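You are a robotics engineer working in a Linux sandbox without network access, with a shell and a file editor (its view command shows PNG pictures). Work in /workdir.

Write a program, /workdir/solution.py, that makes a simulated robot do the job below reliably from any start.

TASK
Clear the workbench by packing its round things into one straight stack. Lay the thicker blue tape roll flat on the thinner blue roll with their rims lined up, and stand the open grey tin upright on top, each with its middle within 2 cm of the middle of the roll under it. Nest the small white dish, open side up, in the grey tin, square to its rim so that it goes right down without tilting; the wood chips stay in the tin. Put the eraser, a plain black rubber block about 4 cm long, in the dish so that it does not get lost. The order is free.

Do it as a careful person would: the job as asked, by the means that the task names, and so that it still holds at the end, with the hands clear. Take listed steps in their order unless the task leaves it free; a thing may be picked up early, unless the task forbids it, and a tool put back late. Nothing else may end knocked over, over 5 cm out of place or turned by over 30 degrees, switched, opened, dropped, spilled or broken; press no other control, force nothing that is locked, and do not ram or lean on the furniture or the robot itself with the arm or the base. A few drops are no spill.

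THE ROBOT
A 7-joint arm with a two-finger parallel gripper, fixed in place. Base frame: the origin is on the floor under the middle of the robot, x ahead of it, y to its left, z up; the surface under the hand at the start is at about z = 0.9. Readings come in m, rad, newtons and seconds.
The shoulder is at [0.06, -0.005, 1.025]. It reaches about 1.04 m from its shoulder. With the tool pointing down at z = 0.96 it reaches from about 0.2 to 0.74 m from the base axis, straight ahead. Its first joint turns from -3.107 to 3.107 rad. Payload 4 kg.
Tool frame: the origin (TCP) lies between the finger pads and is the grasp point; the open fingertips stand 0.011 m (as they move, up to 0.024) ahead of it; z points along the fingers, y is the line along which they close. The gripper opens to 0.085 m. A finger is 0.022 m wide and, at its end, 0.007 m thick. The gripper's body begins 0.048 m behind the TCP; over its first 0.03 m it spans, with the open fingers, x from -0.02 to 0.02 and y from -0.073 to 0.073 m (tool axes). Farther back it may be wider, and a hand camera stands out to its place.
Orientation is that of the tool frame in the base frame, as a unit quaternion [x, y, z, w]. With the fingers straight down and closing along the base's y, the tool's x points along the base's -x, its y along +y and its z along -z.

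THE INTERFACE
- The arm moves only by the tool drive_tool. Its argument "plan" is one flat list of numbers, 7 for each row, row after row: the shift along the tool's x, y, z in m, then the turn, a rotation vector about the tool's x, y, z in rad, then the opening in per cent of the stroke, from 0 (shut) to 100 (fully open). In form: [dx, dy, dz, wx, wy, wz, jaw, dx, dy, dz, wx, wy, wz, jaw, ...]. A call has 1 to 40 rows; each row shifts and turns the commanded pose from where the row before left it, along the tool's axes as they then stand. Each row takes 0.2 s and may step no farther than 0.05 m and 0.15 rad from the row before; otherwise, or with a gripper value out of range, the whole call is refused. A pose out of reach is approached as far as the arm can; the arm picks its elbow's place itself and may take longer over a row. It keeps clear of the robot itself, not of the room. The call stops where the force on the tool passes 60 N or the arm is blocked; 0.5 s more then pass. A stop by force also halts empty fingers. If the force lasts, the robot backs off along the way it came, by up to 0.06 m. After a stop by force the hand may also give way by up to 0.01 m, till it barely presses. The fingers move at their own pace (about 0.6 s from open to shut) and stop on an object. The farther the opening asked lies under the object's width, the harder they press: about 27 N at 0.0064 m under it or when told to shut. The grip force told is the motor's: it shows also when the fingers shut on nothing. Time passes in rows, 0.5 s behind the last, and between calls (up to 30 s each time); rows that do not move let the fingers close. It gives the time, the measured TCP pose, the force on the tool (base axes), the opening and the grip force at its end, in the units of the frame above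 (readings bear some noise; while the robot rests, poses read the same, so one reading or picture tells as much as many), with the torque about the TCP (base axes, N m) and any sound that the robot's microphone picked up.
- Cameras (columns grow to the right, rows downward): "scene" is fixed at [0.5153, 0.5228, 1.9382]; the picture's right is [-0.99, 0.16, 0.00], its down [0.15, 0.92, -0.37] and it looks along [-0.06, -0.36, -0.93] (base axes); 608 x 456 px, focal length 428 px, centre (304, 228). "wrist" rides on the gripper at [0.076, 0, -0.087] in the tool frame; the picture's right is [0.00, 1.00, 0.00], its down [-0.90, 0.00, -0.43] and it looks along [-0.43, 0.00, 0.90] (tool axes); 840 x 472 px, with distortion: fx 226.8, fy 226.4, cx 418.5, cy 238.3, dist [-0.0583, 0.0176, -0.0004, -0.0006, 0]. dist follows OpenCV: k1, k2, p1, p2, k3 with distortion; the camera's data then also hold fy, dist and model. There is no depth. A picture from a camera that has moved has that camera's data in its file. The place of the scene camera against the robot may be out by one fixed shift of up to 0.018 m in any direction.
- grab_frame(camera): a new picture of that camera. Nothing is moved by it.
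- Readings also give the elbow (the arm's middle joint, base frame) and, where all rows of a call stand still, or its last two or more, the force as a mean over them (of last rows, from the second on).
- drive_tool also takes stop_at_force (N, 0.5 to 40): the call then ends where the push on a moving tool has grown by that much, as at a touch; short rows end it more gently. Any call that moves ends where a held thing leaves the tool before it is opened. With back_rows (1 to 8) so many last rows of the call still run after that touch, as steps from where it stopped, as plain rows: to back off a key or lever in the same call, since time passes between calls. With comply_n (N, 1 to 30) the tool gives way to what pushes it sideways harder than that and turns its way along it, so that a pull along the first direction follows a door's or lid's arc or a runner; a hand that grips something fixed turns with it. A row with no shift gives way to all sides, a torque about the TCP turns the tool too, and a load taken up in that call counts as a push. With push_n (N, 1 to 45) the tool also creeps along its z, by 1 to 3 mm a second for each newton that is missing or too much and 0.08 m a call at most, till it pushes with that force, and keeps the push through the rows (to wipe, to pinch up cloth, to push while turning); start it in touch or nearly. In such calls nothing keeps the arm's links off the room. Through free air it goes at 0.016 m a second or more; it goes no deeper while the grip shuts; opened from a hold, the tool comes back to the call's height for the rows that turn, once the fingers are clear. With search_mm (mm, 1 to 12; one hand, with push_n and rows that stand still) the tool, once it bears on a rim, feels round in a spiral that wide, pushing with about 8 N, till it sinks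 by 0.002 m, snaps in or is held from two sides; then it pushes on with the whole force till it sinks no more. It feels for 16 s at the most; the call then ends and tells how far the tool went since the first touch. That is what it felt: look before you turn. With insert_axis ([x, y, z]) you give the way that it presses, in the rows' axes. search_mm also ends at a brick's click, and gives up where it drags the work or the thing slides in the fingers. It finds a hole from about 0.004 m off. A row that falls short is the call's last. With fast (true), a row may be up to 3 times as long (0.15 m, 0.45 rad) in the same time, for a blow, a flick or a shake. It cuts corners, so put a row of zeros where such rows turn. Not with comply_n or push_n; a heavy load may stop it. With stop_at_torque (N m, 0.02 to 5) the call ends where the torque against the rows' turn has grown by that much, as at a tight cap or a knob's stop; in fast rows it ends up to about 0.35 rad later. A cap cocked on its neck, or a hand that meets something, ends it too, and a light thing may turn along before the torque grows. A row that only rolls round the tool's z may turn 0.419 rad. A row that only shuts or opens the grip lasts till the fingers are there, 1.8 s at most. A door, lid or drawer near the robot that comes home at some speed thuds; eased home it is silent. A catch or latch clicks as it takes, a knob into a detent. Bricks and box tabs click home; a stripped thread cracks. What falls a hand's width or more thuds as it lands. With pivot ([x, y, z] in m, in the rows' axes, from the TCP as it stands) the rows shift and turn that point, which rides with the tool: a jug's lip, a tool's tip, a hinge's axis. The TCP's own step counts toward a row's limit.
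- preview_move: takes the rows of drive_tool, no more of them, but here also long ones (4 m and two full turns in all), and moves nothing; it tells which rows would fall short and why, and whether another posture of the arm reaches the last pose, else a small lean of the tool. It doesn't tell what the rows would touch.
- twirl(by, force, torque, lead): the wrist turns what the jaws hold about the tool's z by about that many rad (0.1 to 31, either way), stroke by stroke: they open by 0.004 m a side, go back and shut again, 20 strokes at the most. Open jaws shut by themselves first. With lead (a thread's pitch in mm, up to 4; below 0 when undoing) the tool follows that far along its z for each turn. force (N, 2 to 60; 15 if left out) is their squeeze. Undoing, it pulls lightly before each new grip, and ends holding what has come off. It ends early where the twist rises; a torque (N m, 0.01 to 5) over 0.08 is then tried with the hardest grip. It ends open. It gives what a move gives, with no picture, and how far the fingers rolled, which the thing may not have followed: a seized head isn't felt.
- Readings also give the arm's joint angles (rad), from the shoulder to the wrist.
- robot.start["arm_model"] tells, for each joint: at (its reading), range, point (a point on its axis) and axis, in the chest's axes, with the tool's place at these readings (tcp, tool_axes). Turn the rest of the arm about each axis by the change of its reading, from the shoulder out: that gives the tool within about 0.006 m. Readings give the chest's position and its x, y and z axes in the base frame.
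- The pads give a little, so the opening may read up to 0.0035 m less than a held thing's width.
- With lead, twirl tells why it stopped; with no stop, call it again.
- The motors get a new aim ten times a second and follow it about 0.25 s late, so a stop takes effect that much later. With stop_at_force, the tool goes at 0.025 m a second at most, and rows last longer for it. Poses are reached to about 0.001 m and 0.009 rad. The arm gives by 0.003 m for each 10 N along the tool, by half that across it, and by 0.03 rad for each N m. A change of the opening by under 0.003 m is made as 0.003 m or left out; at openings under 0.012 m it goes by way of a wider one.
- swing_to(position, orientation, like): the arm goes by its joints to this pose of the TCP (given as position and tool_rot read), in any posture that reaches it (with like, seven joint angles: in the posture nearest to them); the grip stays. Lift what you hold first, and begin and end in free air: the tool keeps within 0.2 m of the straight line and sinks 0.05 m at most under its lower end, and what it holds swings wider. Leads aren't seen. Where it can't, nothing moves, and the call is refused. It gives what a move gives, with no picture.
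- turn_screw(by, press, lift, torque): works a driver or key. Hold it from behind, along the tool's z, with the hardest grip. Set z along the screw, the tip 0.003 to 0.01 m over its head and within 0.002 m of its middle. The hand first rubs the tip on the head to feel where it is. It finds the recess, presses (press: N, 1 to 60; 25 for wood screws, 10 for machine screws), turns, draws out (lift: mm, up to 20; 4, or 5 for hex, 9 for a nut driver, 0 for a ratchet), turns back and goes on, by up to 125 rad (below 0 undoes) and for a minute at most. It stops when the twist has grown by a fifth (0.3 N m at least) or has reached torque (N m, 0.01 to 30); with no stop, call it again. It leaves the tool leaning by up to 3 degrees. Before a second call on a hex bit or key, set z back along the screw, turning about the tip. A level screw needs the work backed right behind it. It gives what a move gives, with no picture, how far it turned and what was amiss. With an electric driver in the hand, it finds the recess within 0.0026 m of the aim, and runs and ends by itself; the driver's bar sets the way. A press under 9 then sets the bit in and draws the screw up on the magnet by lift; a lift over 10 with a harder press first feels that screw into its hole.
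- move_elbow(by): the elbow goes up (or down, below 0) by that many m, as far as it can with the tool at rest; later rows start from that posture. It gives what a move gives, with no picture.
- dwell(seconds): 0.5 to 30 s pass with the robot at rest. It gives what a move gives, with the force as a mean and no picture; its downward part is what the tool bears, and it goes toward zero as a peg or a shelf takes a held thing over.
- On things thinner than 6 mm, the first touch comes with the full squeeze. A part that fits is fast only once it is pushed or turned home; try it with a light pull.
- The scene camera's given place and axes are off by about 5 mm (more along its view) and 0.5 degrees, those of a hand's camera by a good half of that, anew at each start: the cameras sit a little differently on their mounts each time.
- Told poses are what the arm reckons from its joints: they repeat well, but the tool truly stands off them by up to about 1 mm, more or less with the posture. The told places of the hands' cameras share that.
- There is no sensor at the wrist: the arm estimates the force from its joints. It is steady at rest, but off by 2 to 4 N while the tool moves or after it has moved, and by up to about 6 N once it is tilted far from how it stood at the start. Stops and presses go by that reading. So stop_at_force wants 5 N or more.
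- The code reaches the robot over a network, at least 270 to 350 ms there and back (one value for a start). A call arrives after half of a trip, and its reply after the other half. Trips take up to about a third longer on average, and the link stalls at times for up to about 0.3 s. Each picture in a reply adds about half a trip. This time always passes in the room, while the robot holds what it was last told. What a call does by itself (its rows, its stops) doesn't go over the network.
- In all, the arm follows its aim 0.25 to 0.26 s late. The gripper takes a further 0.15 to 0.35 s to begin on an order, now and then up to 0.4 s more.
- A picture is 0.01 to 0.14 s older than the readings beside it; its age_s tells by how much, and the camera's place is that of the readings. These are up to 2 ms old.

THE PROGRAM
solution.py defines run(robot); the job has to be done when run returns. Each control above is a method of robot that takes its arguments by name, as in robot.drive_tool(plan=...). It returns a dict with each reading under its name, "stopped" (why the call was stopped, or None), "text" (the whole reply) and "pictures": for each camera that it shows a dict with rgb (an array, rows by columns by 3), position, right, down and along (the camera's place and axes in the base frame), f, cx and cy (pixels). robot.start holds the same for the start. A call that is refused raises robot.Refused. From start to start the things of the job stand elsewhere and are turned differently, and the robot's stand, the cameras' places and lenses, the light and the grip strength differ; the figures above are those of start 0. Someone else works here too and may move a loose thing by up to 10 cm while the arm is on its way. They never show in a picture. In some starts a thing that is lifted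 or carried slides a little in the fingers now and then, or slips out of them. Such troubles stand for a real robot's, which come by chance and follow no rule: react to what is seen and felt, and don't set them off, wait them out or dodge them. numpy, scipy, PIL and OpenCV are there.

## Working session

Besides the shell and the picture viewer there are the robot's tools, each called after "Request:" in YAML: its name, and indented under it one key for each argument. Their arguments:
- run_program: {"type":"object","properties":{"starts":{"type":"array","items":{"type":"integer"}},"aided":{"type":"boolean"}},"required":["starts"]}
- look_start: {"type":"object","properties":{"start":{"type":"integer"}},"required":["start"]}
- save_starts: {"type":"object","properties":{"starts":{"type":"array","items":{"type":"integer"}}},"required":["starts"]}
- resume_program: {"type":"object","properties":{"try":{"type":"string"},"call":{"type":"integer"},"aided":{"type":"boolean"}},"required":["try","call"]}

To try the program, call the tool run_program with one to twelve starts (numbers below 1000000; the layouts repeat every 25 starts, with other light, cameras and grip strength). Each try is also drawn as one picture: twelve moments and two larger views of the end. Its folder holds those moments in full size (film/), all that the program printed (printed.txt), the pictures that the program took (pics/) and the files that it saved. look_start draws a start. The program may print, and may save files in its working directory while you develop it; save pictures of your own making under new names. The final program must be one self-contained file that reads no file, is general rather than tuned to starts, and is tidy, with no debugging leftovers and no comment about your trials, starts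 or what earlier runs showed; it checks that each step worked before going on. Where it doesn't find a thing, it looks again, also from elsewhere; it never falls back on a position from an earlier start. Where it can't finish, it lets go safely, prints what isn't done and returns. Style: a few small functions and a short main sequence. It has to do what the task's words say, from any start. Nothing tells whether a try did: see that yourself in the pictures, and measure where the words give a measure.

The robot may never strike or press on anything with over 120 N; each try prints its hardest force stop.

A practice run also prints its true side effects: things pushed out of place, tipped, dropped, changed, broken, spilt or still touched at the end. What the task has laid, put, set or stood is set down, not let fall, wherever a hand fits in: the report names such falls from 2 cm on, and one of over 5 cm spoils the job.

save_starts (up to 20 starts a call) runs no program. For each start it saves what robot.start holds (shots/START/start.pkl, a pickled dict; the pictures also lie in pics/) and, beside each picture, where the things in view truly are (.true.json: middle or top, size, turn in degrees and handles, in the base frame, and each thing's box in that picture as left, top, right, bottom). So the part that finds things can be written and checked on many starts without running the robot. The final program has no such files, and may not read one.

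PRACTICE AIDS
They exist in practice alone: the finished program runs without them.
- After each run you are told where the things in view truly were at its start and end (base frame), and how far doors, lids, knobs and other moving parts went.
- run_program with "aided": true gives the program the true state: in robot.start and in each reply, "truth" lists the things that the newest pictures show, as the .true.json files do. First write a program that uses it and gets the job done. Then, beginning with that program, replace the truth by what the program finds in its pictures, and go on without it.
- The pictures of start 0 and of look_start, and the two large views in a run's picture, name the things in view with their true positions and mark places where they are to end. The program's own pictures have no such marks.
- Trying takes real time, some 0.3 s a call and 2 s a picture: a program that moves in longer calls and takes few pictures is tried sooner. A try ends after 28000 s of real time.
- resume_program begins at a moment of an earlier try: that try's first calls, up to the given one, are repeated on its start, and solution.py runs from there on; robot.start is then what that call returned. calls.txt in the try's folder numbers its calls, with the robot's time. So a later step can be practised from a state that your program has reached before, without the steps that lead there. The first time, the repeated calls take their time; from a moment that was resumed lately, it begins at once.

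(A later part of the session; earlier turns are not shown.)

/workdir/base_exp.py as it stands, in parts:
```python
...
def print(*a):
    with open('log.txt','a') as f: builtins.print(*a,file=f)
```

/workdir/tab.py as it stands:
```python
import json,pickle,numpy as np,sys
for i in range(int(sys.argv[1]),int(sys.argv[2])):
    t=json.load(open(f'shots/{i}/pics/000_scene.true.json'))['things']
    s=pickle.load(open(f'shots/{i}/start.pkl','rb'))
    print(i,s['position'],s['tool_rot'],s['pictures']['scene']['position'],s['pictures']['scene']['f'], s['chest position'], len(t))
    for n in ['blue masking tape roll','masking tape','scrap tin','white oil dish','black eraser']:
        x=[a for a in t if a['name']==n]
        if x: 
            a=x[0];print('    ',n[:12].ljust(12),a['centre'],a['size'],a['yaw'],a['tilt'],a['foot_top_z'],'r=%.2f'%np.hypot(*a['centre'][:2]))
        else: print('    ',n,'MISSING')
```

View /workdir/v/a.png

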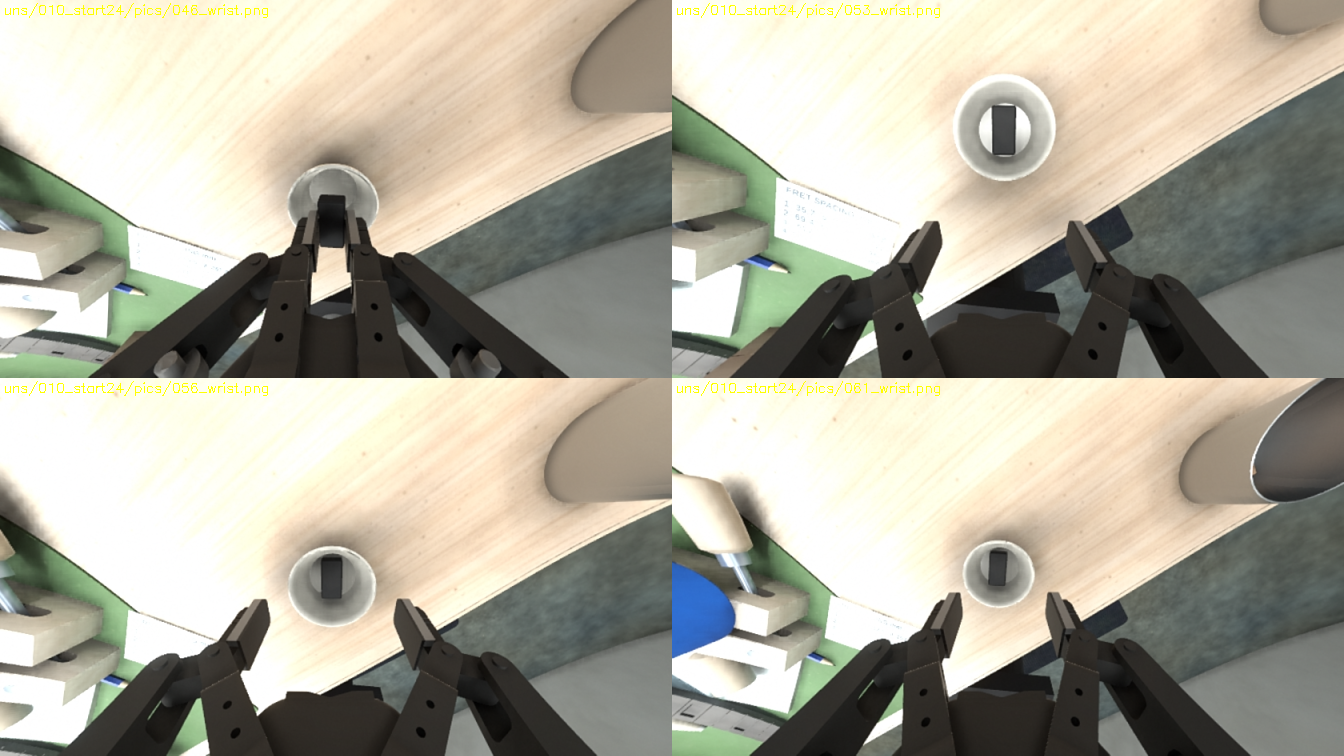

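```bash
cd /workdir && ls && cat aided.py && cat dv.py && cat mont.py && cat summ.sh
```

```text
aided.py
base_exp.py
dv.py
mont.py
pics
runs
shots
solution.py
start0
summ.sh
tab.py
v
import numpy as np, json, pickle
from scipy.spatial.transform import Rotation as Ro
np.set_printoptions(precision=4,suppress=True,linewidth=160)
def log(*a):
    with open('log.txt','a') as f: print(*a,file=f)
UP=np.array([0,0,1.]); SH=np.array([0.06,-0.005,1.025]); CAM=np.array([0.076,0,-0.087])
NAMES={'thick':'blue masking tape roll','thin':'masking tape','tin':'scrap tin','dish':'white oil dish','eraser':'black eraser'}
H={'thick':0.048,'thin':0.025,'tin':0.06,'dish':0.037,'eraser':0.012}
def hand(az, tilt, roll=0.0):
    return (Ro.from_euler('z', az) * Ro.from_euler('y', -tilt) * Ro.from_euler('x', np.pi) * Ro.from_euler('z', roll)).as_matrix()
def tip(w): return 0.011+np.sqrt(0.0571**2-(w/2-0.0055)**2)-0.0435
def azi(c): return np.arctan2(c[1],c[0]-0.06)
def lean(*pts,least=0.0):
    for t in np.arange(least,1.2,0.02):
        if all(np.linalg.norm(p-0.31*hand(azi(p),t)[:,2]-SH)<0.715 for p in pts): break
    return t
class Arm:
    def __init__(s, robot):
        s.r = robot; s.last=robot.start; s.sync(); s.jaw = 0.085; s.T={}; s.note(robot.start); s.pics=[]
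    def sync(s):
        s.p=np.array(s.last['position']); s.R=Ro.from_quat(s.last['tool_rot']).as_matrix()
    def note(s,r):
        for t in r['truth']:
            for k,n in NAMES.items():
                if t['name']==n:
                    c=np.array(t['centre'])
                    if k in s.T and k!=getattr(s,'held',None) and (getattr(s,'held',None),k) not in (('dish','eraser'),('tin','eraser'),('tin','dish')) and np.linalg.norm(c-s.T[k]['centre'])>0.004: log('  MOVED',k,s.T[k]['centre'],c,'tilt',t['tilt'],'dist tcp %.3f'%np.linalg.norm(s.T[k]['centre']-np.array(r['position'])))
                    s.T[k]=t
    def swing(s,p,R):
        s.last=s.r.swing_to(position=[float(x) for x in p], orientation=[float(x) for x in Ro.from_matrix(R).as_quat()]); s.p=np.array(p,float); s.R=R; s.note(s.last)
    def go(s, p=None, R=None, jaw=None, step=0.04, tag='', **kw):
        R = s.R if R is None else R
        p = s.p if p is None else np.array(p, float)
        if jaw is not None: s.jaw = jaw
        w = Ro.from_matrix(s.R.T @ R).as_rotvec()
        n = int(max(1, np.ceil(np.linalg.norm(p - s.p) / step), np.ceil(np.linalg.norm(w) / 0.14)))
        n=min(n,40)
        rows = []; Rk = s.R
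        for k in range(n):
            rows += list(Rk.T @ (p - s.p) / n) + list(w / n) + [min(100,s.jaw/0.085*100)]
            Rk = Rk @ Ro.from_rotvec(w / n).as_matrix()
        r=s.last=s.r.drive_tool(plan=[float(x) for x in rows], **kw)
        at=np.array(r['position']); Rm=Ro.from_quat(r['tool_rot']).as_matrix()
        log(tag,'t',r['time_s'],'at',at,'err',((at-p)*1000).round(1),Ro.from_matrix(R.T@Rm).as_rotvec().round(3),'F',r['contact_force'],'w',r['gripper_width'],'g',r['grasp_force'],'j',np.round(r['joint angles'],1),(r['stopped'] or '')[:70],[(k,r[k]) for k in r if k not in s.r.start and k[:6] not in('joints','mean f','stoppe')])
        s.p,s.R=p,R
        if np.linalg.norm(at-p)>0.002 or r['stopped']: s.p=at
        if Ro.from_matrix(R.T@Rm).magnitude()>0.025: s.R=Rm
        s.note(r)
        return r
    def pic(s,tag,cam='wrist'):
        g=s.r.grab_frame(camera=cam); r=dict(s.last,truth=g['truth']); s.note(r); pickle.dump({k:v for k,v in g.items() if k!='pictures'},open('g.pkl','wb'))
        with open('pics.jsonl','a') as f: f.write(json.dumps(dict(tag=tag,cam=cam,p=r['position'],q=r['tool_rot'],w=r['gripper_width'],t=r['time_s'],truth=s.T))+'\n')
    def top(s,k):
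        t=s.T[k]; return np.array(t['centre'])+UP*H[k]/2
    def say(s,*ks):
        for k in ks: log('    ',k,s.T[k]['centre'],'tilt',s.T[k]['tilt'],'yaw',s.T[k]['yaw'])
    def travel(s,p,R,z=1.07):
        z=max(z,p[2])
        if np.linalg.norm((p-s.p)[:2])>0.1:
            if s.p[2]<z-0.005: s.go([s.p[0],s.p[1],z])
            s.go([p[0],p[1],z],R)
        s.go(p,R)
def sight(a,k,R,tag=''):
    for i in range(4):
        c=a.top(k); p=c-R@CAM; p[2]=c[2]+0.03+tip(a.jaw)
        a.travel(p,R); a.pic('sight_'+k+tag)
        if np.linalg.norm(a.top(k)-c)<0.008: break
    return a.top(k)
def pick(a,k,p,R,shut):
    a.go([p[0],p[1],a.p[2]],R)
    a.pic('over_'+k)
    r=a.go(p,R,step=0.005,stop_at_force=7,tag='down')
    a.held=k
    a.go(jaw=shut,tag='shut'); a.say(k)
def carry(a,k,to,tilt,clear,low=0.012):
    log('    CARRY',k,'tool tilt %.0f'%np.degrees(tilt))
    off=a.top(k)-H[k]*UP-a.p
    z=max(clear,a.top(to)[2]+low+0.005)-off[2]
    a.go([a.p[0],a.p[1],z],step=0.02,tag='lift'); a.pic('held_'+k); a.say(k)
    for i in range(3):
        c=a.top(to); R=hand(azi(c),tilt); u=np.array([np.cos(azi(c)),np.sin(azi(c)),0])
        off=R@a.R.T@(a.top(k)-H[k]*UP-a.p)
        if np.linalg.norm(off)>0.1: log('LOST',k); a.go(a.p+0.1*UP); a.pic('lost'); a.pic('lost','scene'); return False
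        p=c-off-0.11*u; p[2]=z
        a.go(p,R,step=0.03,tag='standoff'); a.pic('standoff_'+k); a.say(k)
        if np.linalg.norm(a.top(to)-c)<0.008: break
    off=a.top(k)-H[k]*UP-a.p
    if np.linalg.norm(off)>0.1: log('LOST',k); a.go(a.p+0.1*UP); a.pic('lost'); a.pic('lost','scene'); return False
    p=c-off
    a.go([p[0],p[1],z],R,step=0.02,tag='over')
    if z>p[2]+low+0.01: a.go(p+low*UP,R,step=0.02)
    a.pic('hover_'+k); a.pic('hover_'+k,'scene'); a.say(k,to)
    return a.top(to)-(a.top(k)-H[k]*UP-a.p)
def release(a,k,to,jaw):
    a.say(k,to)
    a.go(jaw=jaw,tag='open'); a.go(a.p+0.06*UP,step=0.015); a.held=None; a.say(k,to)
def run(robot):
    a = Arm(robot)
    c=np.mean([a.top(k) for k in('tin','dish','thick')],0); az=azi(c)
    def at(az,r,z): return np.array([0.06+r*np.cos(az),r*np.sin(az),z])
    a.swing(at(az,0.42,1.15),hand(az,0.44)); a.pic('survey')
    for daz in(-0.45,0.75):
        a.go(at(az+daz,0.5,1.12),hand(az+daz,0.44)); a.pic('survey')
    a.pic('survey','scene')
    c=a.top('thick'); az=azi(c)
    for tilt,roll,h in((0.44,0,0.15),(0.2,1.4,0.15),(0.2,-1.4,0.15),(0.7,0,0.17),(0.1,0,0.14)):
        R=hand(az,tilt,roll); p=c+h*UP-R@CAM
        a.travel(p,R); a.pic('calib')
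    # eraser
    e=a.top('eraser'); az=azi(e); R=hand(az,0.44)
    a.travel(e+0.22*UP-R@CAM,R); a.pic('far_eraser')
    e=a.top('eraser'); yaw=np.radians(a.T['eraser']['yaw']); t=lean(e+0.06*UP)
    roll=(az-yaw+np.pi/2+0.5)%np.pi-np.pi/2-0.5
    if roll<-1.0: roll+=np.pi
    R=hand(az,t,roll); a.jaw=0.036
    e=sight(a,'eraser',R)
    pick(a,'eraser',e-0.009*UP-R[:,2]*tip(0.02),R,0.012)
    p=carry(a,'eraser','dish',lean(a.top('dish')+0.08*UP),1.015)
    if p is False: return
    a.go(p-0.029*UP,step=0.003,stop_at_force=6,tag='set'); release(a,'eraser','dish',0.027)
    # dish
    t=lean(a.top('tin')+0.06*UP,a.top('dish')+0.06*UP); R=hand(azi(a.top('dish')),t); a.jaw=0.085
    d=sight(a,'dish',R)
    pick(a,'dish',d-0.001*UP-R[:,2]*(tip(0.073)-0.011),R,0.06)
    p=carry(a,'dish','tin',t,0.975,0.006)
    if p is False: return
    a.go(p-0.04*UP,step=0.003,stop_at_force=6,tag='set'); release(a,'dish','tin',0.085)
    sight(a,'tin',hand(azi(a.top('tin')),max(t,0.44)),'_nested')
    # roll
    c=a.top('thin'); t=lean(c+0.06*UP,least=0.0); 
    sight(a,'thin',hand(azi(c),max(t,0.44)))
    R=hand(azi(a.top('thick')),t); a.jaw=0.045
    d=sight(a,'thick',R)
    pick(a,'thick',d+0.043*R[:,1]-0.009*UP-R[:,2]*(tip(0.02)-0.009/np.cos(t)),R,0.0)
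    p=carry(a,'thick','thin',t,0.975)
    if p is False: return
    a.go(p-0.01*UP,step=0.003,stop_at_force=6,tag='set'); release(a,'thick','thin',0.045)
    sight(a,'thick',hand(azi(c),max(t,0.44)),'_stacked')
    # tin
    t=lean(a.top('thick')+0.07*UP,a.top('tin')+0.08*UP); R=hand(azi(a.top('tin')),t); a.jaw=0.085
    d=sight(a,'tin',R,'_full')
    pick(a,'tin',d-0.012*UP,R,0.06)
    p=carry(a,'tin','thick',t,0.975)
    if p is False: return
    a.go(p-0.01*UP,step=0.003,stop_at_force=6,tag='set'); release(a,'tin','thick',0.085)
    sight(a,'tin',hand(azi(c),max(t+0.1,0.44)),'_stacked')
    R=hand(azi(c),0.9); a.go(a.p-0.12*R[:,2]*[1,1,0],R); a.pic('side')
    a.say('thin','thick','tin','dish','eraser')
import json,cv2,numpy as np
np.set_printoptions(precision=4,suppress=True,linewidth=160)
def load(f):
    f=f.replace('.png','').replace('.json','')
    p=json.load(open(f+'.json')); p['rgb']=cv2.imread(f+'.png')[...,::-1].copy()
    for k in('position','right','down','along'): p[k]=np.array(p[k],float)
    return p
def proj(p,P):
    d=np.asarray(P)-p['position']; z=d@p['along']; x=d@p['right']/z; y=d@p['down']/z
    k=p.get('dist',[0]*5); r2=x*x+y*y; g=1+k[0]*r2+k[1]*r2*r2
    xd=x*g+2*k[2]*x*y+k[3]*(r2+2*x*x); yd=y*g+k[2]*(r2+2*y*y)+2*k[3]*x*y
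    return np.stack([xd*p['f']+p['cx'],yd*p.get('fy',p['f'])+p['cy']],-1)
def top(p,c,z,half,res):
    a=np.arange(-half,half+1e-9,res)
    X,Y=np.meshgrid(c[0]+a,c[1]-a)
    uv=proj(p,np.stack([X,Y,np.full_like(X,z)],-1)).astype(np.float32)
    return cv2.remap(p['rgb'],uv[...,0],uv[...,1],cv2.INTER_CUBIC)
def ticks(im,half,res,step=0.01):
    im=im.copy();n=im.shape[0]
    for t in np.arange(-int(half/step),int(half/step)+1)*step:
        k=int(round((t+half)/res)); m=int(round(half/res))
        cv2.line(im,(k,m-4),(k,m+4),(255,0,0),1);cv2.line(im,(m-4,k),(m+4,k),(255,0,0),1)
    return im
import sys,cv2,numpy as np
out=sys.argv[1]; cols=int(sys.argv[2]); sc=float(sys.argv[3]); fs=sys.argv[4:]
ims=[]
for f in fs:
    im=cv2.imread(f); im=cv2.resize(im,None,fx=sc,fy=sc,interpolation=cv2.INTER_AREA if sc<1 else cv2.INTER_CUBIC)
    cv2.putText(im,f[-34:],(3,14),0,0.45,(0,255,255),1); ims.append(im)
h=max(i.shape[0] for i in ims); w=max(i.shape[1] for i in ims)
rows=(len(ims)+cols-1)//cols
M=np.zeros((rows*h,cols*w,3),np.uint8)
for k,i in enumerate(ims): M[k//cols*h:k//cols*h+i.shape[0],k%cols*w:k%cols*w+i.shape[1]]=i
cv2.imwrite(out,M)
for d in "$@"; do echo "== $d"; grep -E "CARRY|MOVED|LOST|^     |reach|stopped in row.*(blocked|60|left|leav)|^down.*stopped|sound|heard" $d/log.txt | sed 's/  */ /g' | awk '/CARRY/{printf "\n%s:",$0; k=$2; next} /MOVED|LOST|^[a-z]| t [0-9]/{printf "\n  !! %s\n",substr($0,1,260); next} {if($1==k) printf " %s/%s",$6,$8; last[$1]=$0} END{print ""; for(x in last) printf "%s;",last[x]; print ""}'; done
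```

```bash
cd /workdir && ls runs && python3 tab.py 0 25 && cat start0/pics/000_wrist.json
```

```text
003_start0
004_start0
005_start0
006_start0
006_start1
006_start14
006_start15
006_start2
006_start4
006_start5
006_start8
007_start0
007_start8
008_start0
008_start24
009_start24
010_start11
010_start12
010_start18
010_start24
010_start3
010_start7
0 [0.3983, 0.151, 1.1509] [0.0, 1.0, 0.0, 0.0] [0.5153 0.5228 1.9382] 428.4 [0.0001, 0.0, 1.0249] 16
     blue masking [0.48, 0.37, 0.971] [0.104, 0.104, 0.048] -45.0 0 [0.946, 0.995] r=0.61
     masking tape [0.699, 0.198, 0.912] [0.112, 0.112, 0.025] 42.0 0 [0.9, 0.925] r=0.73
     scrap tin    [0.664, -0.084, 0.93] [0.08, 0.078, 0.06] -63.0 0 [0.9, 0.96] r=0.67
     white oil di [0.62, 0.04, 0.918] [0.074, 0.072, 0.037] 40.0 0 [0.9, 0.937] r=0.62
     black eraser [0.303, 0.592, 0.914] [0.04, 0.02, 0.012] -39.0 0 [0.908, 0.92] r=0.67
1 [0.3622, -0.1005, 1.1966] [0.0, 1.0, 0.0, 0.001] [0.1819 0.2918 1.9951] 588.1 [-0.0001, 0.0, 1.0246] 9
     blue masking [0.48, 0.37, 0.971] [0.104, 0.104, 0.048] -45.0 0 [0.946, 0.995] r=0.61
     masking tape [0.76, 0.092, 0.912] [0.112, 0.112, 0.025] 121.0 0 [0.9, 0.925] r=0.77
     scrap tin    [0.574, -0.048, 0.93] [0.08, 0.078, 0.06] 3.0 0 [0.9, 0.96] r=0.58
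     white oil di [0.605, 0.205, 0.918] [0.074, 0.072, 0.037] 21.0 0 [0.9, 0.937] r=0.64
     black eraser [0.303, 0.592, 0.914] [0.04, 0.02, 0.012] -39.0 0 [0.908, 0.92] r=0.67
2 [0.2201, 0.3046, 1.1506] [0.0, 1.0, -0.001, -0.001] [0.4214 0.3658 1.9792] 405.7 [-0.0001, 0.0, 1.0248] 16
     blue masking [0.48, 0.37, 0.971] [0.104, 0.104, 0.048] -45.0 0 [0.946, 0.995] r=0.61
     masking tape [0.718, 0.227, 0.912] [0.112, 0.112, 0.025] -136.0 0 [0.9, 0.925] r=0.75
     scrap tin    [0.574, -0.102, 0.93] [0.08, 0.078, 0.06] 104.0 0 [0.9, 0.96] r=0.58
     white oil di [0.527, 0.05, 0.918] [0.074, 0.072, 0.037] 23.0 0 [0.9, 0.937] r=0.53
     black eraser [0.303, 0.592, 0.914] [0.04, 0.02, 0.012] -39.0 0 [0.908, 0.92] r=0.67
3 [0.265, 0.267, 1.2168] [0.0, 1.0, 0.0, 0.0] [0.2291 0.3582 2.0226] 391.8 [0.0001, 0.0, 1.0248] 16
     blue masking [0.445, 0.405, 0.971] [0.104, 0.104, 0.048] -45.0 0 [0.946, 0.995] r=0.60
     masking tape [0.585, 0.184, 0.912] [0.112, 0.112, 0.025] 29.0 0 [0.9, 0.925] r=0.61
     scrap tin    [0.732, -0.032, 0.93] [0.08, 0.078, 0.06] 10.0 0 [0.9, 0.96] r=0.73
     white oil di [0.496, -0.001, 0.918] [0.074, 0.072, 0.037] 3.0 0 [0.9, 0.937] r=0.50
     black eraser [0.268, 0.627, 0.914] [0.04, 0.02, 0.012] -39.0 0 [0.908, 0.92] r=0.68
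4 [0.367, -0.0787, 1.2019] [0.0, 1.0, 0.0, 0.0] [0.552  0.1316 2.0388] 490.1 [-0.0, -0.0, 1.0249] 9
     blue masking [0.445, 0.405, 0.971] [0.104, 0.104, 0.048] -45.0 0 [0.946, 0.995] r=0.60
     masking tape [0.601, 0.194, 0.912] [0.112, 0.112, 0.025] -148.0 0 [0.9, 0.925] r=0.63
     scrap tin    [0.696, -0.1, 0.93] [0.08, 0.078, 0.06] -147.0 0 [0.9, 0.96] r=0.70
     white oil di [0.52, 0.06, 0.918] [0.074, 0.072, 0.037] 101.0 0 [0.9, 0.937] r=0.52
     black eraser [0.268, 0.627, 0.914] [0.04, 0.02, 0.012] -39.0 0 [0.908, 0.92] r=0.68
5 [0.3699, -0.0703, 1.1511] [-0.001, 1.0, 0.0, 0.0] [0.38   0.0801 2.0207] 593.7 [0.0, 0.0001, 1.0249] 12
     blue masking [0.48, 0.37, 0.971] [0.104, 0.104, 0.048] -45.0 0 [0.946, 0.995] r=0.61
     masking tape [0.786, 0.058, 0.912] [0.112, 0.112, 0.025] -65.0 0 [0.9, 0.925] r=0.79
     scrap tin    [0.672, -0.025, 0.93] [0.08, 0.078, 0.06] -172.0 0 [0.9, 0.96] r=0.67
     white oil di [0.643, 0.17, 0.918] [0.074, 0.072, 0.037] -33.0 0 [0.9, 0.937] r=0.67
     black eraser [0.303, 0.592, 0.914] [0.04, 0.02, 0.012] -39.0 0 [0.908, 0.92] r=0.67
6 [0.3417, 0.1572, 1.1517] [0.001, 1.0, -0.002, 0.0] [0.5466 0.3096 2.0294] 391.3 [0.0001, -0.0001, 1.0245] 15
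     blue masking [0.516, 0.405, 0.971] [0.104, 0.104, 0.048] -45.0 0 [0.946, 0.995] r=0.66
     masking tape [0.758, 0.34, 0.912] [0.112, 0.112, 0.025] -92.0 0 [0.9, 0.925] r=0.83
     scrap tin    [0.711, -0.157, 0.93] [0.08, 0.078, 0.06] -58.0 0 [0.9, 0.96] r=0.73
     white oil di [0.568, 0.05, 0.918] [0.074, 0.072, 0.037] 104.0 0 [0.9, 0.937] r=0.57
     black eraser [0.338, 0.627, 0.914] [0.04, 0.02, 0.012] -39.0 0 [0.908, 0.92] r=0.71
7 [0.1503, 0.3449, 1.151] [0.0, 1.0, 0.0, 0.0] [0.6299 0.181  1.9702] 486.8 [-0.0, -0.0002, 1.0248] 16
     blue masking [0.48, 0.37, 0.971] [0.104, 0.104, 0.048] -45.0 0 [0.946, 0.995] r=0.61
     masking tape [0.691, 0.308, 0.912] [0.112, 0.112, 0.025] -52.0 0 [0.9, 0.925] r=0.76
     scrap tin    [0.794, 0.082, 0.93] [0.08, 0.078, 0.06] -115.0 0 [0.9, 0.96] r=0.80
     white oil di [0.585, -0.007, 0.918] [0.074, 0.072, 0.037] -112.0 0 [0.9, 0.937] r=0.59
     black eraser [0.303, 0.592, 0.914] [0.04, 0.02, 0.012] -39.0 0 [0.908, 0.92] r=0.67
8 [0.3592, 0.2874, 1.1504] [0.0, 1.0, -0.001, 0.0] [0.4532 0.4959 1.9611] 394.8 [0.0001, -0.0, 1.0249] 16
     blue masking [0.48, 0.37, 0.971] [0.104, 0.104, 0.048] -45.0 0 [0.946, 0.995] r=0.61
     masking tape [0.793, 0.195, 0.912] [0.112, 0.112, 0.025] 116.0 0 [0.9, 0.925] r=0.82
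     scrap tin    [0.653, -0.102, 0.93] [0.08, 0.078, 0.06] 108.0 0 [0.9, 0.96] r=0.66
     white oil di [0.503, -0.016, 0.918] [0.074, 0.072, 0.037] -85.0 0 [0.9, 0.937] r=0.50
     black eraser [0.303, 0.592, 0.914] [0.04, 0.02, 0.012] -39.0 0 [0.908, 0.92] r=0.67
9 [0.226, 0.3, 1.1513] [0.0, 1.0, 0.0, 0.0] [0.3212 0.5036 1.956 ] 403.0 [0.0001, -0.0002, 1.0249] 16
     blue masking [0.48, 0.441, 0.971] [0.104, 0.104, 0.048] -45.0 0 [0.946, 0.995] r=0.65
     masking tape [0.677, 0.303, 0.912] [0.112, 0.112, 0.025] 97.0 0 [0.9, 0.925] r=0.74
     scrap tin    [0.794, 0.127, 0.93] [0.08, 0.078, 0.06] 61.0 0 [0.9, 0.96] r=0.80
     white oil di [0.549, 0.149, 0.918] [0.074, 0.072, 0.037] 29.0 0 [0.9, 0.937] r=0.57
     black eraser [0.303, 0.663, 0.914] [0.04, 0.02, 0.012] -39.0 0 [0.908, 0.92] r=0.73
10 [0.2846, 0.2464, 1.2443] [-0.001, 1.0, -0.001, 0.0] [0.2923 0.1916 2.0104] 514.4 [-0.0, 0.0002, 1.0249] 15
     blue masking [0.445, 0.405, 0.971] [0.104, 0.104, 0.048] -45.0 0 [0.946, 0.995] r=0.60
     masking tape [0.648, 0.205, 0.912] [0.112, 0.112, 0.025] 134.0 0 [0.9, 0.925] r=0.68
     scrap tin    [0.718, 0.083, 0.93] [0.08, 0.078, 0.06] 180.0 0 [0.9, 0.96] r=0.72
     white oil di [0.496, 0.038, 0.918] [0.074, 0.072, 0.037] 32.0 0 [0.9, 0.937] r=0.50
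     black eraser [0.268, 0.627, 0.914] [0.04, 0.02, 0.012] -39.0 0 [0.908, 0.92] r=0.68
11 [0.2566, -0.2749, 1.1754] [0.0, 1.0, 0.0, 0.0] [ 0.5381 -0.444   2.015 ] 404.1 [-0.0002, 0.0002, 1.0248] 14
     blue masking [0.511, -0.339, 0.971] [0.104, 0.104, 0.048] -135.0 0 [0.946, 0.995] r=0.61
     masking tape [0.255, -0.714, 0.912] [0.112, 0.112, 0.025] 27.0 0 [0.9, 0.925] r=0.76
     scrap tin    [0.05, -0.583, 0.93] [0.08, 0.078, 0.06] 15.0 0 [0.9, 0.96] r=0.59
     white oil di [0.218, -0.423, 0.918] [0.074, 0.072, 0.037] -86.0 0 [0.9, 0.937] r=0.48
     black eraser [0.733, -0.162, 0.914] [0.04, 0.02, 0.012] -129.0 0 [0.908, 0.92] r=0.75
12 [0.3706, -0.0669, 1.1719] [-0.001, 1.0, 0.0, 0.001] [0.7157 0.1973 1.9886] 406.4 [0.0, -0.0002, 1.0249] 7
     blue masking [0.48, 0.441, 0.971] [0.104, 0.104, 0.048] -45.0 0 [0.946, 0.995] r=0.65
     masking tape [0.822, 0.263, 0.912] [0.112, 0.112, 0.025] -4.0 0 [0.9, 0.925] r=0.86
     scrap tin    [0.736, -0.029, 0.93] [0.08, 0.078, 0.06] -153.0 0 [0.9, 0.96] r=0.74
     white oil di [0.704, 0.169, 0.918] [0.074, 0.072, 0.037] -84.0 0 [0.9, 0.937] r=0.72
     black eraser [0.303, 0.663, 0.914] [0.04, 0.02, 0.012] -39.0 0 [0.908, 0.92] r=0.73
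13 [0.3592, 0.279, 1.151] [0.0, 1.0, 0.001, 0.0] [0.3823 0.498  1.9716] 387.6 [-0.0, -0.0001, 1.0247] 16
     blue masking [0.516, 0.405, 0.971] [0.104, 0.104, 0.048] -45.0 0 [0.946, 0.995] r=0.66
     masking tape [0.827, 0.179, 0.912] [0.112, 0.112, 0.025] 92.0 0 [0.9, 0.925] r=0.85
     scrap tin    [0.798, 0.014, 0.93] [0.08, 0.078, 0.06] -134.0 0 [0.9, 0.96] r=0.80
     white oil di [0.56, 0.064, 0.918] [0.074, 0.072, 0.037] -27.0 0 [0.9, 0.937] r=0.56
     black eraser [0.338, 0.627, 0.914] [0.04, 0.02, 0.012] -39.0 0 [0.908, 0.92] r=0.71
14 [0.3771, 0.2631, 1.1907] [0.0, 1.0, 0.0, 0.0] [ 0.6836 -0.0454  1.9582] 480.8 [-0.0001, -0.0001, 1.0249] 16
     blue masking [0.48, 0.37, 0.971] [0.104, 0.104, 0.048] -45.0 0 [0.946, 0.995] r=0.61
     masking tape [0.782, 0.077, 0.912] [0.112, 0.112, 0.025] 38.0 0 [0.9, 0.925] r=0.79
     scrap tin    [0.657, -0.111, 0.93] [0.08, 0.078, 0.06] -121.0 0 [0.9, 0.96] r=0.67
     white oil di [0.521, 0.05, 0.918] [0.074, 0.072, 0.037] -170.0 0 [0.9, 0.937] r=0.52
     black eraser [0.303, 0.592, 0.914] [0.04, 0.02, 0.012] -39.0 0 [0.908, 0.92] r=0.67
15 [0.3574, -0.1183, 1.1737] [0.0, 1.0, 0.0, 0.0] [0.6686 0.0921 1.9371] 503.0 [0.0001, -0.0, 1.0247] 9
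     blue masking [0.445, 0.405, 0.971] [0.104, 0.104, 0.048] -45.0 0 [0.946, 0.995] r=0.60
     masking tape [0.682, 0.098, 0.912] [0.112, 0.112, 0.025] 50.0 0 [0.9, 0.925] r=0.69
     scrap tin    [0.517, 0.015, 0.93] [0.08, 0.078, 0.06] -174.0 0 [0.9, 0.96] r=0.52
     white oil di [0.458, 0.124, 0.918] [0.074, 0.072, 0.037] -143.0 0 [0.9, 0.937] r=0.47
     black eraser [0.268, 0.627, 0.914] [0.04, 0.02, 0.012] -39.0 0 [0.908, 0.92] r=0.68
16 [0.2284, 0.2986, 1.2052] [0.0, 1.0, 0.001, 0.0] [0.4973 0.0552 1.9557] 543.1 [0.0002, 0.0002, 1.0248] 16
     blue masking [0.48, 0.37, 0.971] [0.104, 0.104, 0.048] -45.0 0 [0.946, 0.995] r=0.61
     masking tape [0.73, 0.262, 0.912] [0.112, 0.112, 0.025] -58.0 0 [0.9, 0.925] r=0.78
     scrap tin    [0.749, 0.011, 0.93] [0.08, 0.078, 0.06] 78.0 0 [0.9, 0.96] r=0.75
     white oil di [0.651, 0.1, 0.918] [0.074, 0.072, 0.037] 156.0 0 [0.9, 0.937] r=0.66
     black eraser [0.303, 0.592, 0.914] [0.04, 0.02, 0.012] -39.0 0 [0.908, 0.92] r=0.67
17 [0.3309, 0.1772, 1.1939] [-0.001, 1.0, -0.001, -0.001] [0.5537 0.6274 1.9612] 418.9 [-0.0001, 0.0001, 1.0249] 13
     blue masking [0.48, 0.441, 0.971] [0.104, 0.104, 0.048] -45.0 0 [0.946, 0.995] r=0.65
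     masking tape [0.79, 0.283, 0.912] [0.112, 0.112, 0.025] 149.0 0 [0.9, 0.925] r=0.84
     scrap tin    [0.79, -0.046, 0.93] [0.08, 0.078, 0.06] 123.0 0 [0.9, 0.96] r=0.79
     white oil di [0.657, 0.212, 0.918] [0.074, 0.072, 0.037] -52.0 0 [0.9, 0.937] r=0.69
     black eraser [0.303, 0.663, 0.914] [0.04, 0.02, 0.012] -39.0 0 [0.908, 0.92] r=0.73
18 [0.375, -0.0303, 1.151] [0.0, 1.0, 0.0, 0.0] [0.702  0.2948 2.0227] 418.0 [0.0, 0.0002, 1.0249] 15
     blue masking [0.601, 0.222, 0.971] [0.104, 0.104, 0.048] -90.0 0 [0.946, 0.995] r=0.64
     masking tape [0.729, -0.201, 0.912] [0.112, 0.112, 0.025] -83.0 0 [0.9, 0.925] r=0.76
     scrap tin    [0.586, -0.229, 0.93] [0.08, 0.078, 0.06] 159.0 0 [0.9, 0.96] r=0.63
     white oil di [0.374, -0.031, 0.918] [0.074, 0.072, 0.037] 109.0 0 [0.9, 0.937] r=0.38
     black eraser [0.633, 0.504, 0.914] [0.04, 0.02, 0.012] -84.0 0 [0.908, 0.92] r=0.81
19 [0.2111, 0.3113, 1.2127] [0.0, 1.0, 0.0, 0.0] [0.69   0.387  1.9515] 537.9 [-0.0, -0.0, 1.025] 16
     blue masking [0.48, 0.37, 0.971] [0.104, 0.104, 0.048] -45.0 0 [0.946, 0.995] r=0.61
     masking tape [0.682, 0.298, 0.912] [0.112, 0.112, 0.025] -45.0 0 [0.9, 0.925] r=0.74
     scrap tin    [0.747, -0.009, 0.93] [0.08, 0.078, 0.06] 165.0 0 [0.9, 0.96] r=0.75
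     white oil di [0.528, 0.032, 0.918] [0.074, 0.072, 0.037] 82.0 0 [0.9, 0.937] r=0.53
     black eraser [0.303, 0.592, 0.914] [0.04, 0.02, 0.012] -39.0 0 [0.908, 0.92] r=0.67
20 [0.3294, 0.1821, 1.1509] [-0.001, 1.0, 0.0, 0.0] [0.7179 0.12   1.977 ] 518.3 [-0.0001, -0.0001, 1.0248] 16
     blue masking [0.48, 0.37, 0.971] [0.104, 0.104, 0.048] -45.0 0 [0.946, 0.995] r=0.61
     masking tape [0.733, 0.008, 0.912] [0.112, 0.112, 0.025] 14.0 0 [0.9, 0.925] r=0.73
     scrap tin    [0.62, -0.115, 0.93] [0.08, 0.078, 0.06] -43.0 0 [0.9, 0.96] r=0.63
     white oil di [0.588, 0.14, 0.918] [0.074, 0.072, 0.037] -126.0 0 [0.9, 0.937] r=0.60
     black eraser [0.303, 0.592, 0.914] [0.04, 0.02, 0.012] -39.0 0 [0.908, 0.92] r=0.67
21 [0.3753, -0.0316, 1.2083] [0.0, 1.0, 0.002, 0.0] [0.651  0.2136 2.0127] 531.9 [-0.0001, -0.0001, 1.0247] 6
     blue masking [0.516, 0.405, 0.971] [0.104, 0.104, 0.048] -45.0 0 [0.946, 0.995] r=0.66
     masking tape [0.784, 0.308, 0.912] [0.112, 0.112, 0.025] -15.0 0 [0.9, 0.925] r=0.84
     scrap tin    [0.751, -0.107, 0.93] [0.08, 0.078, 0.06] -134.0 0 [0.9, 0.96] r=0.76
     white oil di [0.68, 0.16, 0.918] [0.074, 0.072, 0.037] -23.0 0 [0.9, 0.937] r=0.70
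     black eraser [0.339, 0.627, 0.914] [0.04, 0.02, 0.012] -39.0 0 [0.908, 0.92] r=0.71
22 [0.3803, 0.2582, 1.1828] [-0.001, 1.0, 0.0, 0.0] [0.5317 0.4846 1.9722] 432.6 [-0.0001, 0.0, 1.0246] 16
     blue masking [0.516, 0.405, 0.971] [0.104, 0.104, 0.048] -45.0 0 [0.946, 0.995] r=0.66
     masking tape [0.788, 0.274, 0.912] [0.112, 0.112, 0.025] -49.0 0 [0.9, 0.925] r=0.83
     scrap tin    [0.781, 0.0, 0.93] [0.08, 0.078, 0.06] 95.0 0 [0.9, 0.96] r=0.78
     white oil di [0.571, 0.096, 0.918] [0.074, 0.072, 0.037] 76.0 0 [0.9, 0.937] r=0.58
     black eraser [0.338, 0.627, 0.914] [0.04, 0.02, 0.012] -39.0 0 [0.908, 0.92] r=0.71
23 [0.4242, -0.2015, 1.1513] [0.0, 1.0, 0.0, 0.0] [0.7231 0.1495 2.0027] 559.9 [0.0, -0.0001, 1.0248] 11
     blue masking [0.48, 0.37, 0.971] [0.104, 0.104, 0.048] -45.0 0 [0.946, 0.995] r=0.61
     masking tape [0.714, 0.116, 0.912] [0.112, 0.112, 0.025] 54.0 0 [0.9, 0.925] r=0.72
     scrap tin    [0.688, -0.159, 0.93] [0.08, 0.078, 0.06] 52.0 0 [0.9, 0.96] r=0.71
     white oil di [0.496, 0.031, 0.918] [0.074, 0.072, 0.037] -114.0 0 [0.9, 0.937] r=0.50
     black eraser [0.303, 0.592, 0.914] [0.04, 0.02, 0.012] -39.0 0 [0.908, 0.92] r=0.67
24 [0.376, 0.019, 1.151] [0.0, 1.0, 0.0, 0.0] [0.8497 0.2657 1.9657] 512.6 [-0.0, -0.0, 1.0247] 9
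     blue masking [0.516, 0.405, 0.971] [0.104, 0.104, 0.048] -45.0 0 [0.946, 0.995] r=0.66
     masking tape [0.831, 0.273, 0.912] [0.112, 0.112, 0.025] -123.0 0 [0.9, 0.925] r=0.87
     scrap tin    [0.729, -0.135, 0.93] [0.08, 0.078, 0.06] -43.0 0 [0.9, 0.96] r=0.74
     white oil di [0.589, 0.073, 0.918] [0.074, 0.072, 0.037] 68.0 0 [0.9, 0.937] r=0.59
     black eraser [0.338, 0.627, 0.914] [0.04, 0.02, 0.012] -39.0 0 [0.908, 0.92] r=0.71
{"position": [0.3223, 0.1521, 1.2381], "right": [0.0019, 1.0, -0.0001], "down": [0.9031, -0.0018, 0.4295], "along": [0.4295, -0.0009, -0.9031], "f": 226.8, "cx": 418.5, "cy": 238.3, "fy": 226.4, "dist": [-0.0583, 0.0176, -0.0004, -0.0006, 0], "model": "radial", "age_s": 0.025}
```

View /workdir/start0/pics/000_scene.png

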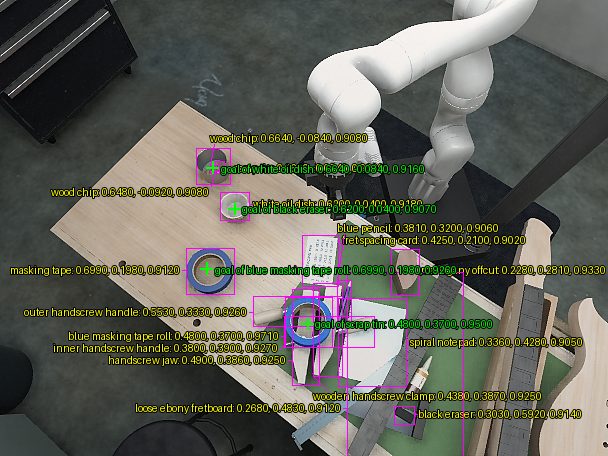

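```bash
cd /workdir && python3 mont.py v/m.png 4 0.8 $(for i in 1 3 4 11 12 15 18 21 24 27 33 38; do echo shots/$i/pics/000_scene.png; done) && python3 -c "
import json
for i,l in enumerate(open('runs/010_start3/pics.jsonl')):
    d=json.loads(l); print(i,d['tag'],d['cam'],end='; ')
"; ls runs/010_start3/pics | head -8
```

```text
0 survey wrist; 1 survey wrist; 2 survey wrist; 3 survey scene; 4 calib wrist; 5 calib wrist; 6 calib wrist; 7 calib wrist; 8 calib wrist; 9 far_eraser wrist; 10 sight_eraser wrist; 11 over_eraser wrist; 12 held_eraser wrist; 13 standoff_eraser wrist; 14 hover_eraser wrist; 15 hover_eraser scene; 16 sight_dish wrist; 17 over_dish wrist; 18 held_dish wrist; 19 standoff_dish wrist; 20 hover_dish wrist; 21 hover_dish scene; 22 sight_tin_nested wrist; 23 sight_thin wrist; 24 sight_thick wrist; 25 over_thick wrist; 26 held_thick wrist; 27 standoff_thick wrist; 28 hover_thick wrist; 29 hover_thick scene; 30 sight_thick_stacked wrist; 31 sight_tin_full wrist; 32 over_tin wrist; 33 held_tin wrist; 34 standoff_tin wrist; 35 hover_tin wrist; 36 hover_tin scene; 37 sight_tin_stacked wrist; 38 side wrist; 000_scene.json
000_scene.png
000_wrist.json
000_wrist.png
003_wrist.json
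003_wrist.png
005_wrist.json
005_wrist.png
```

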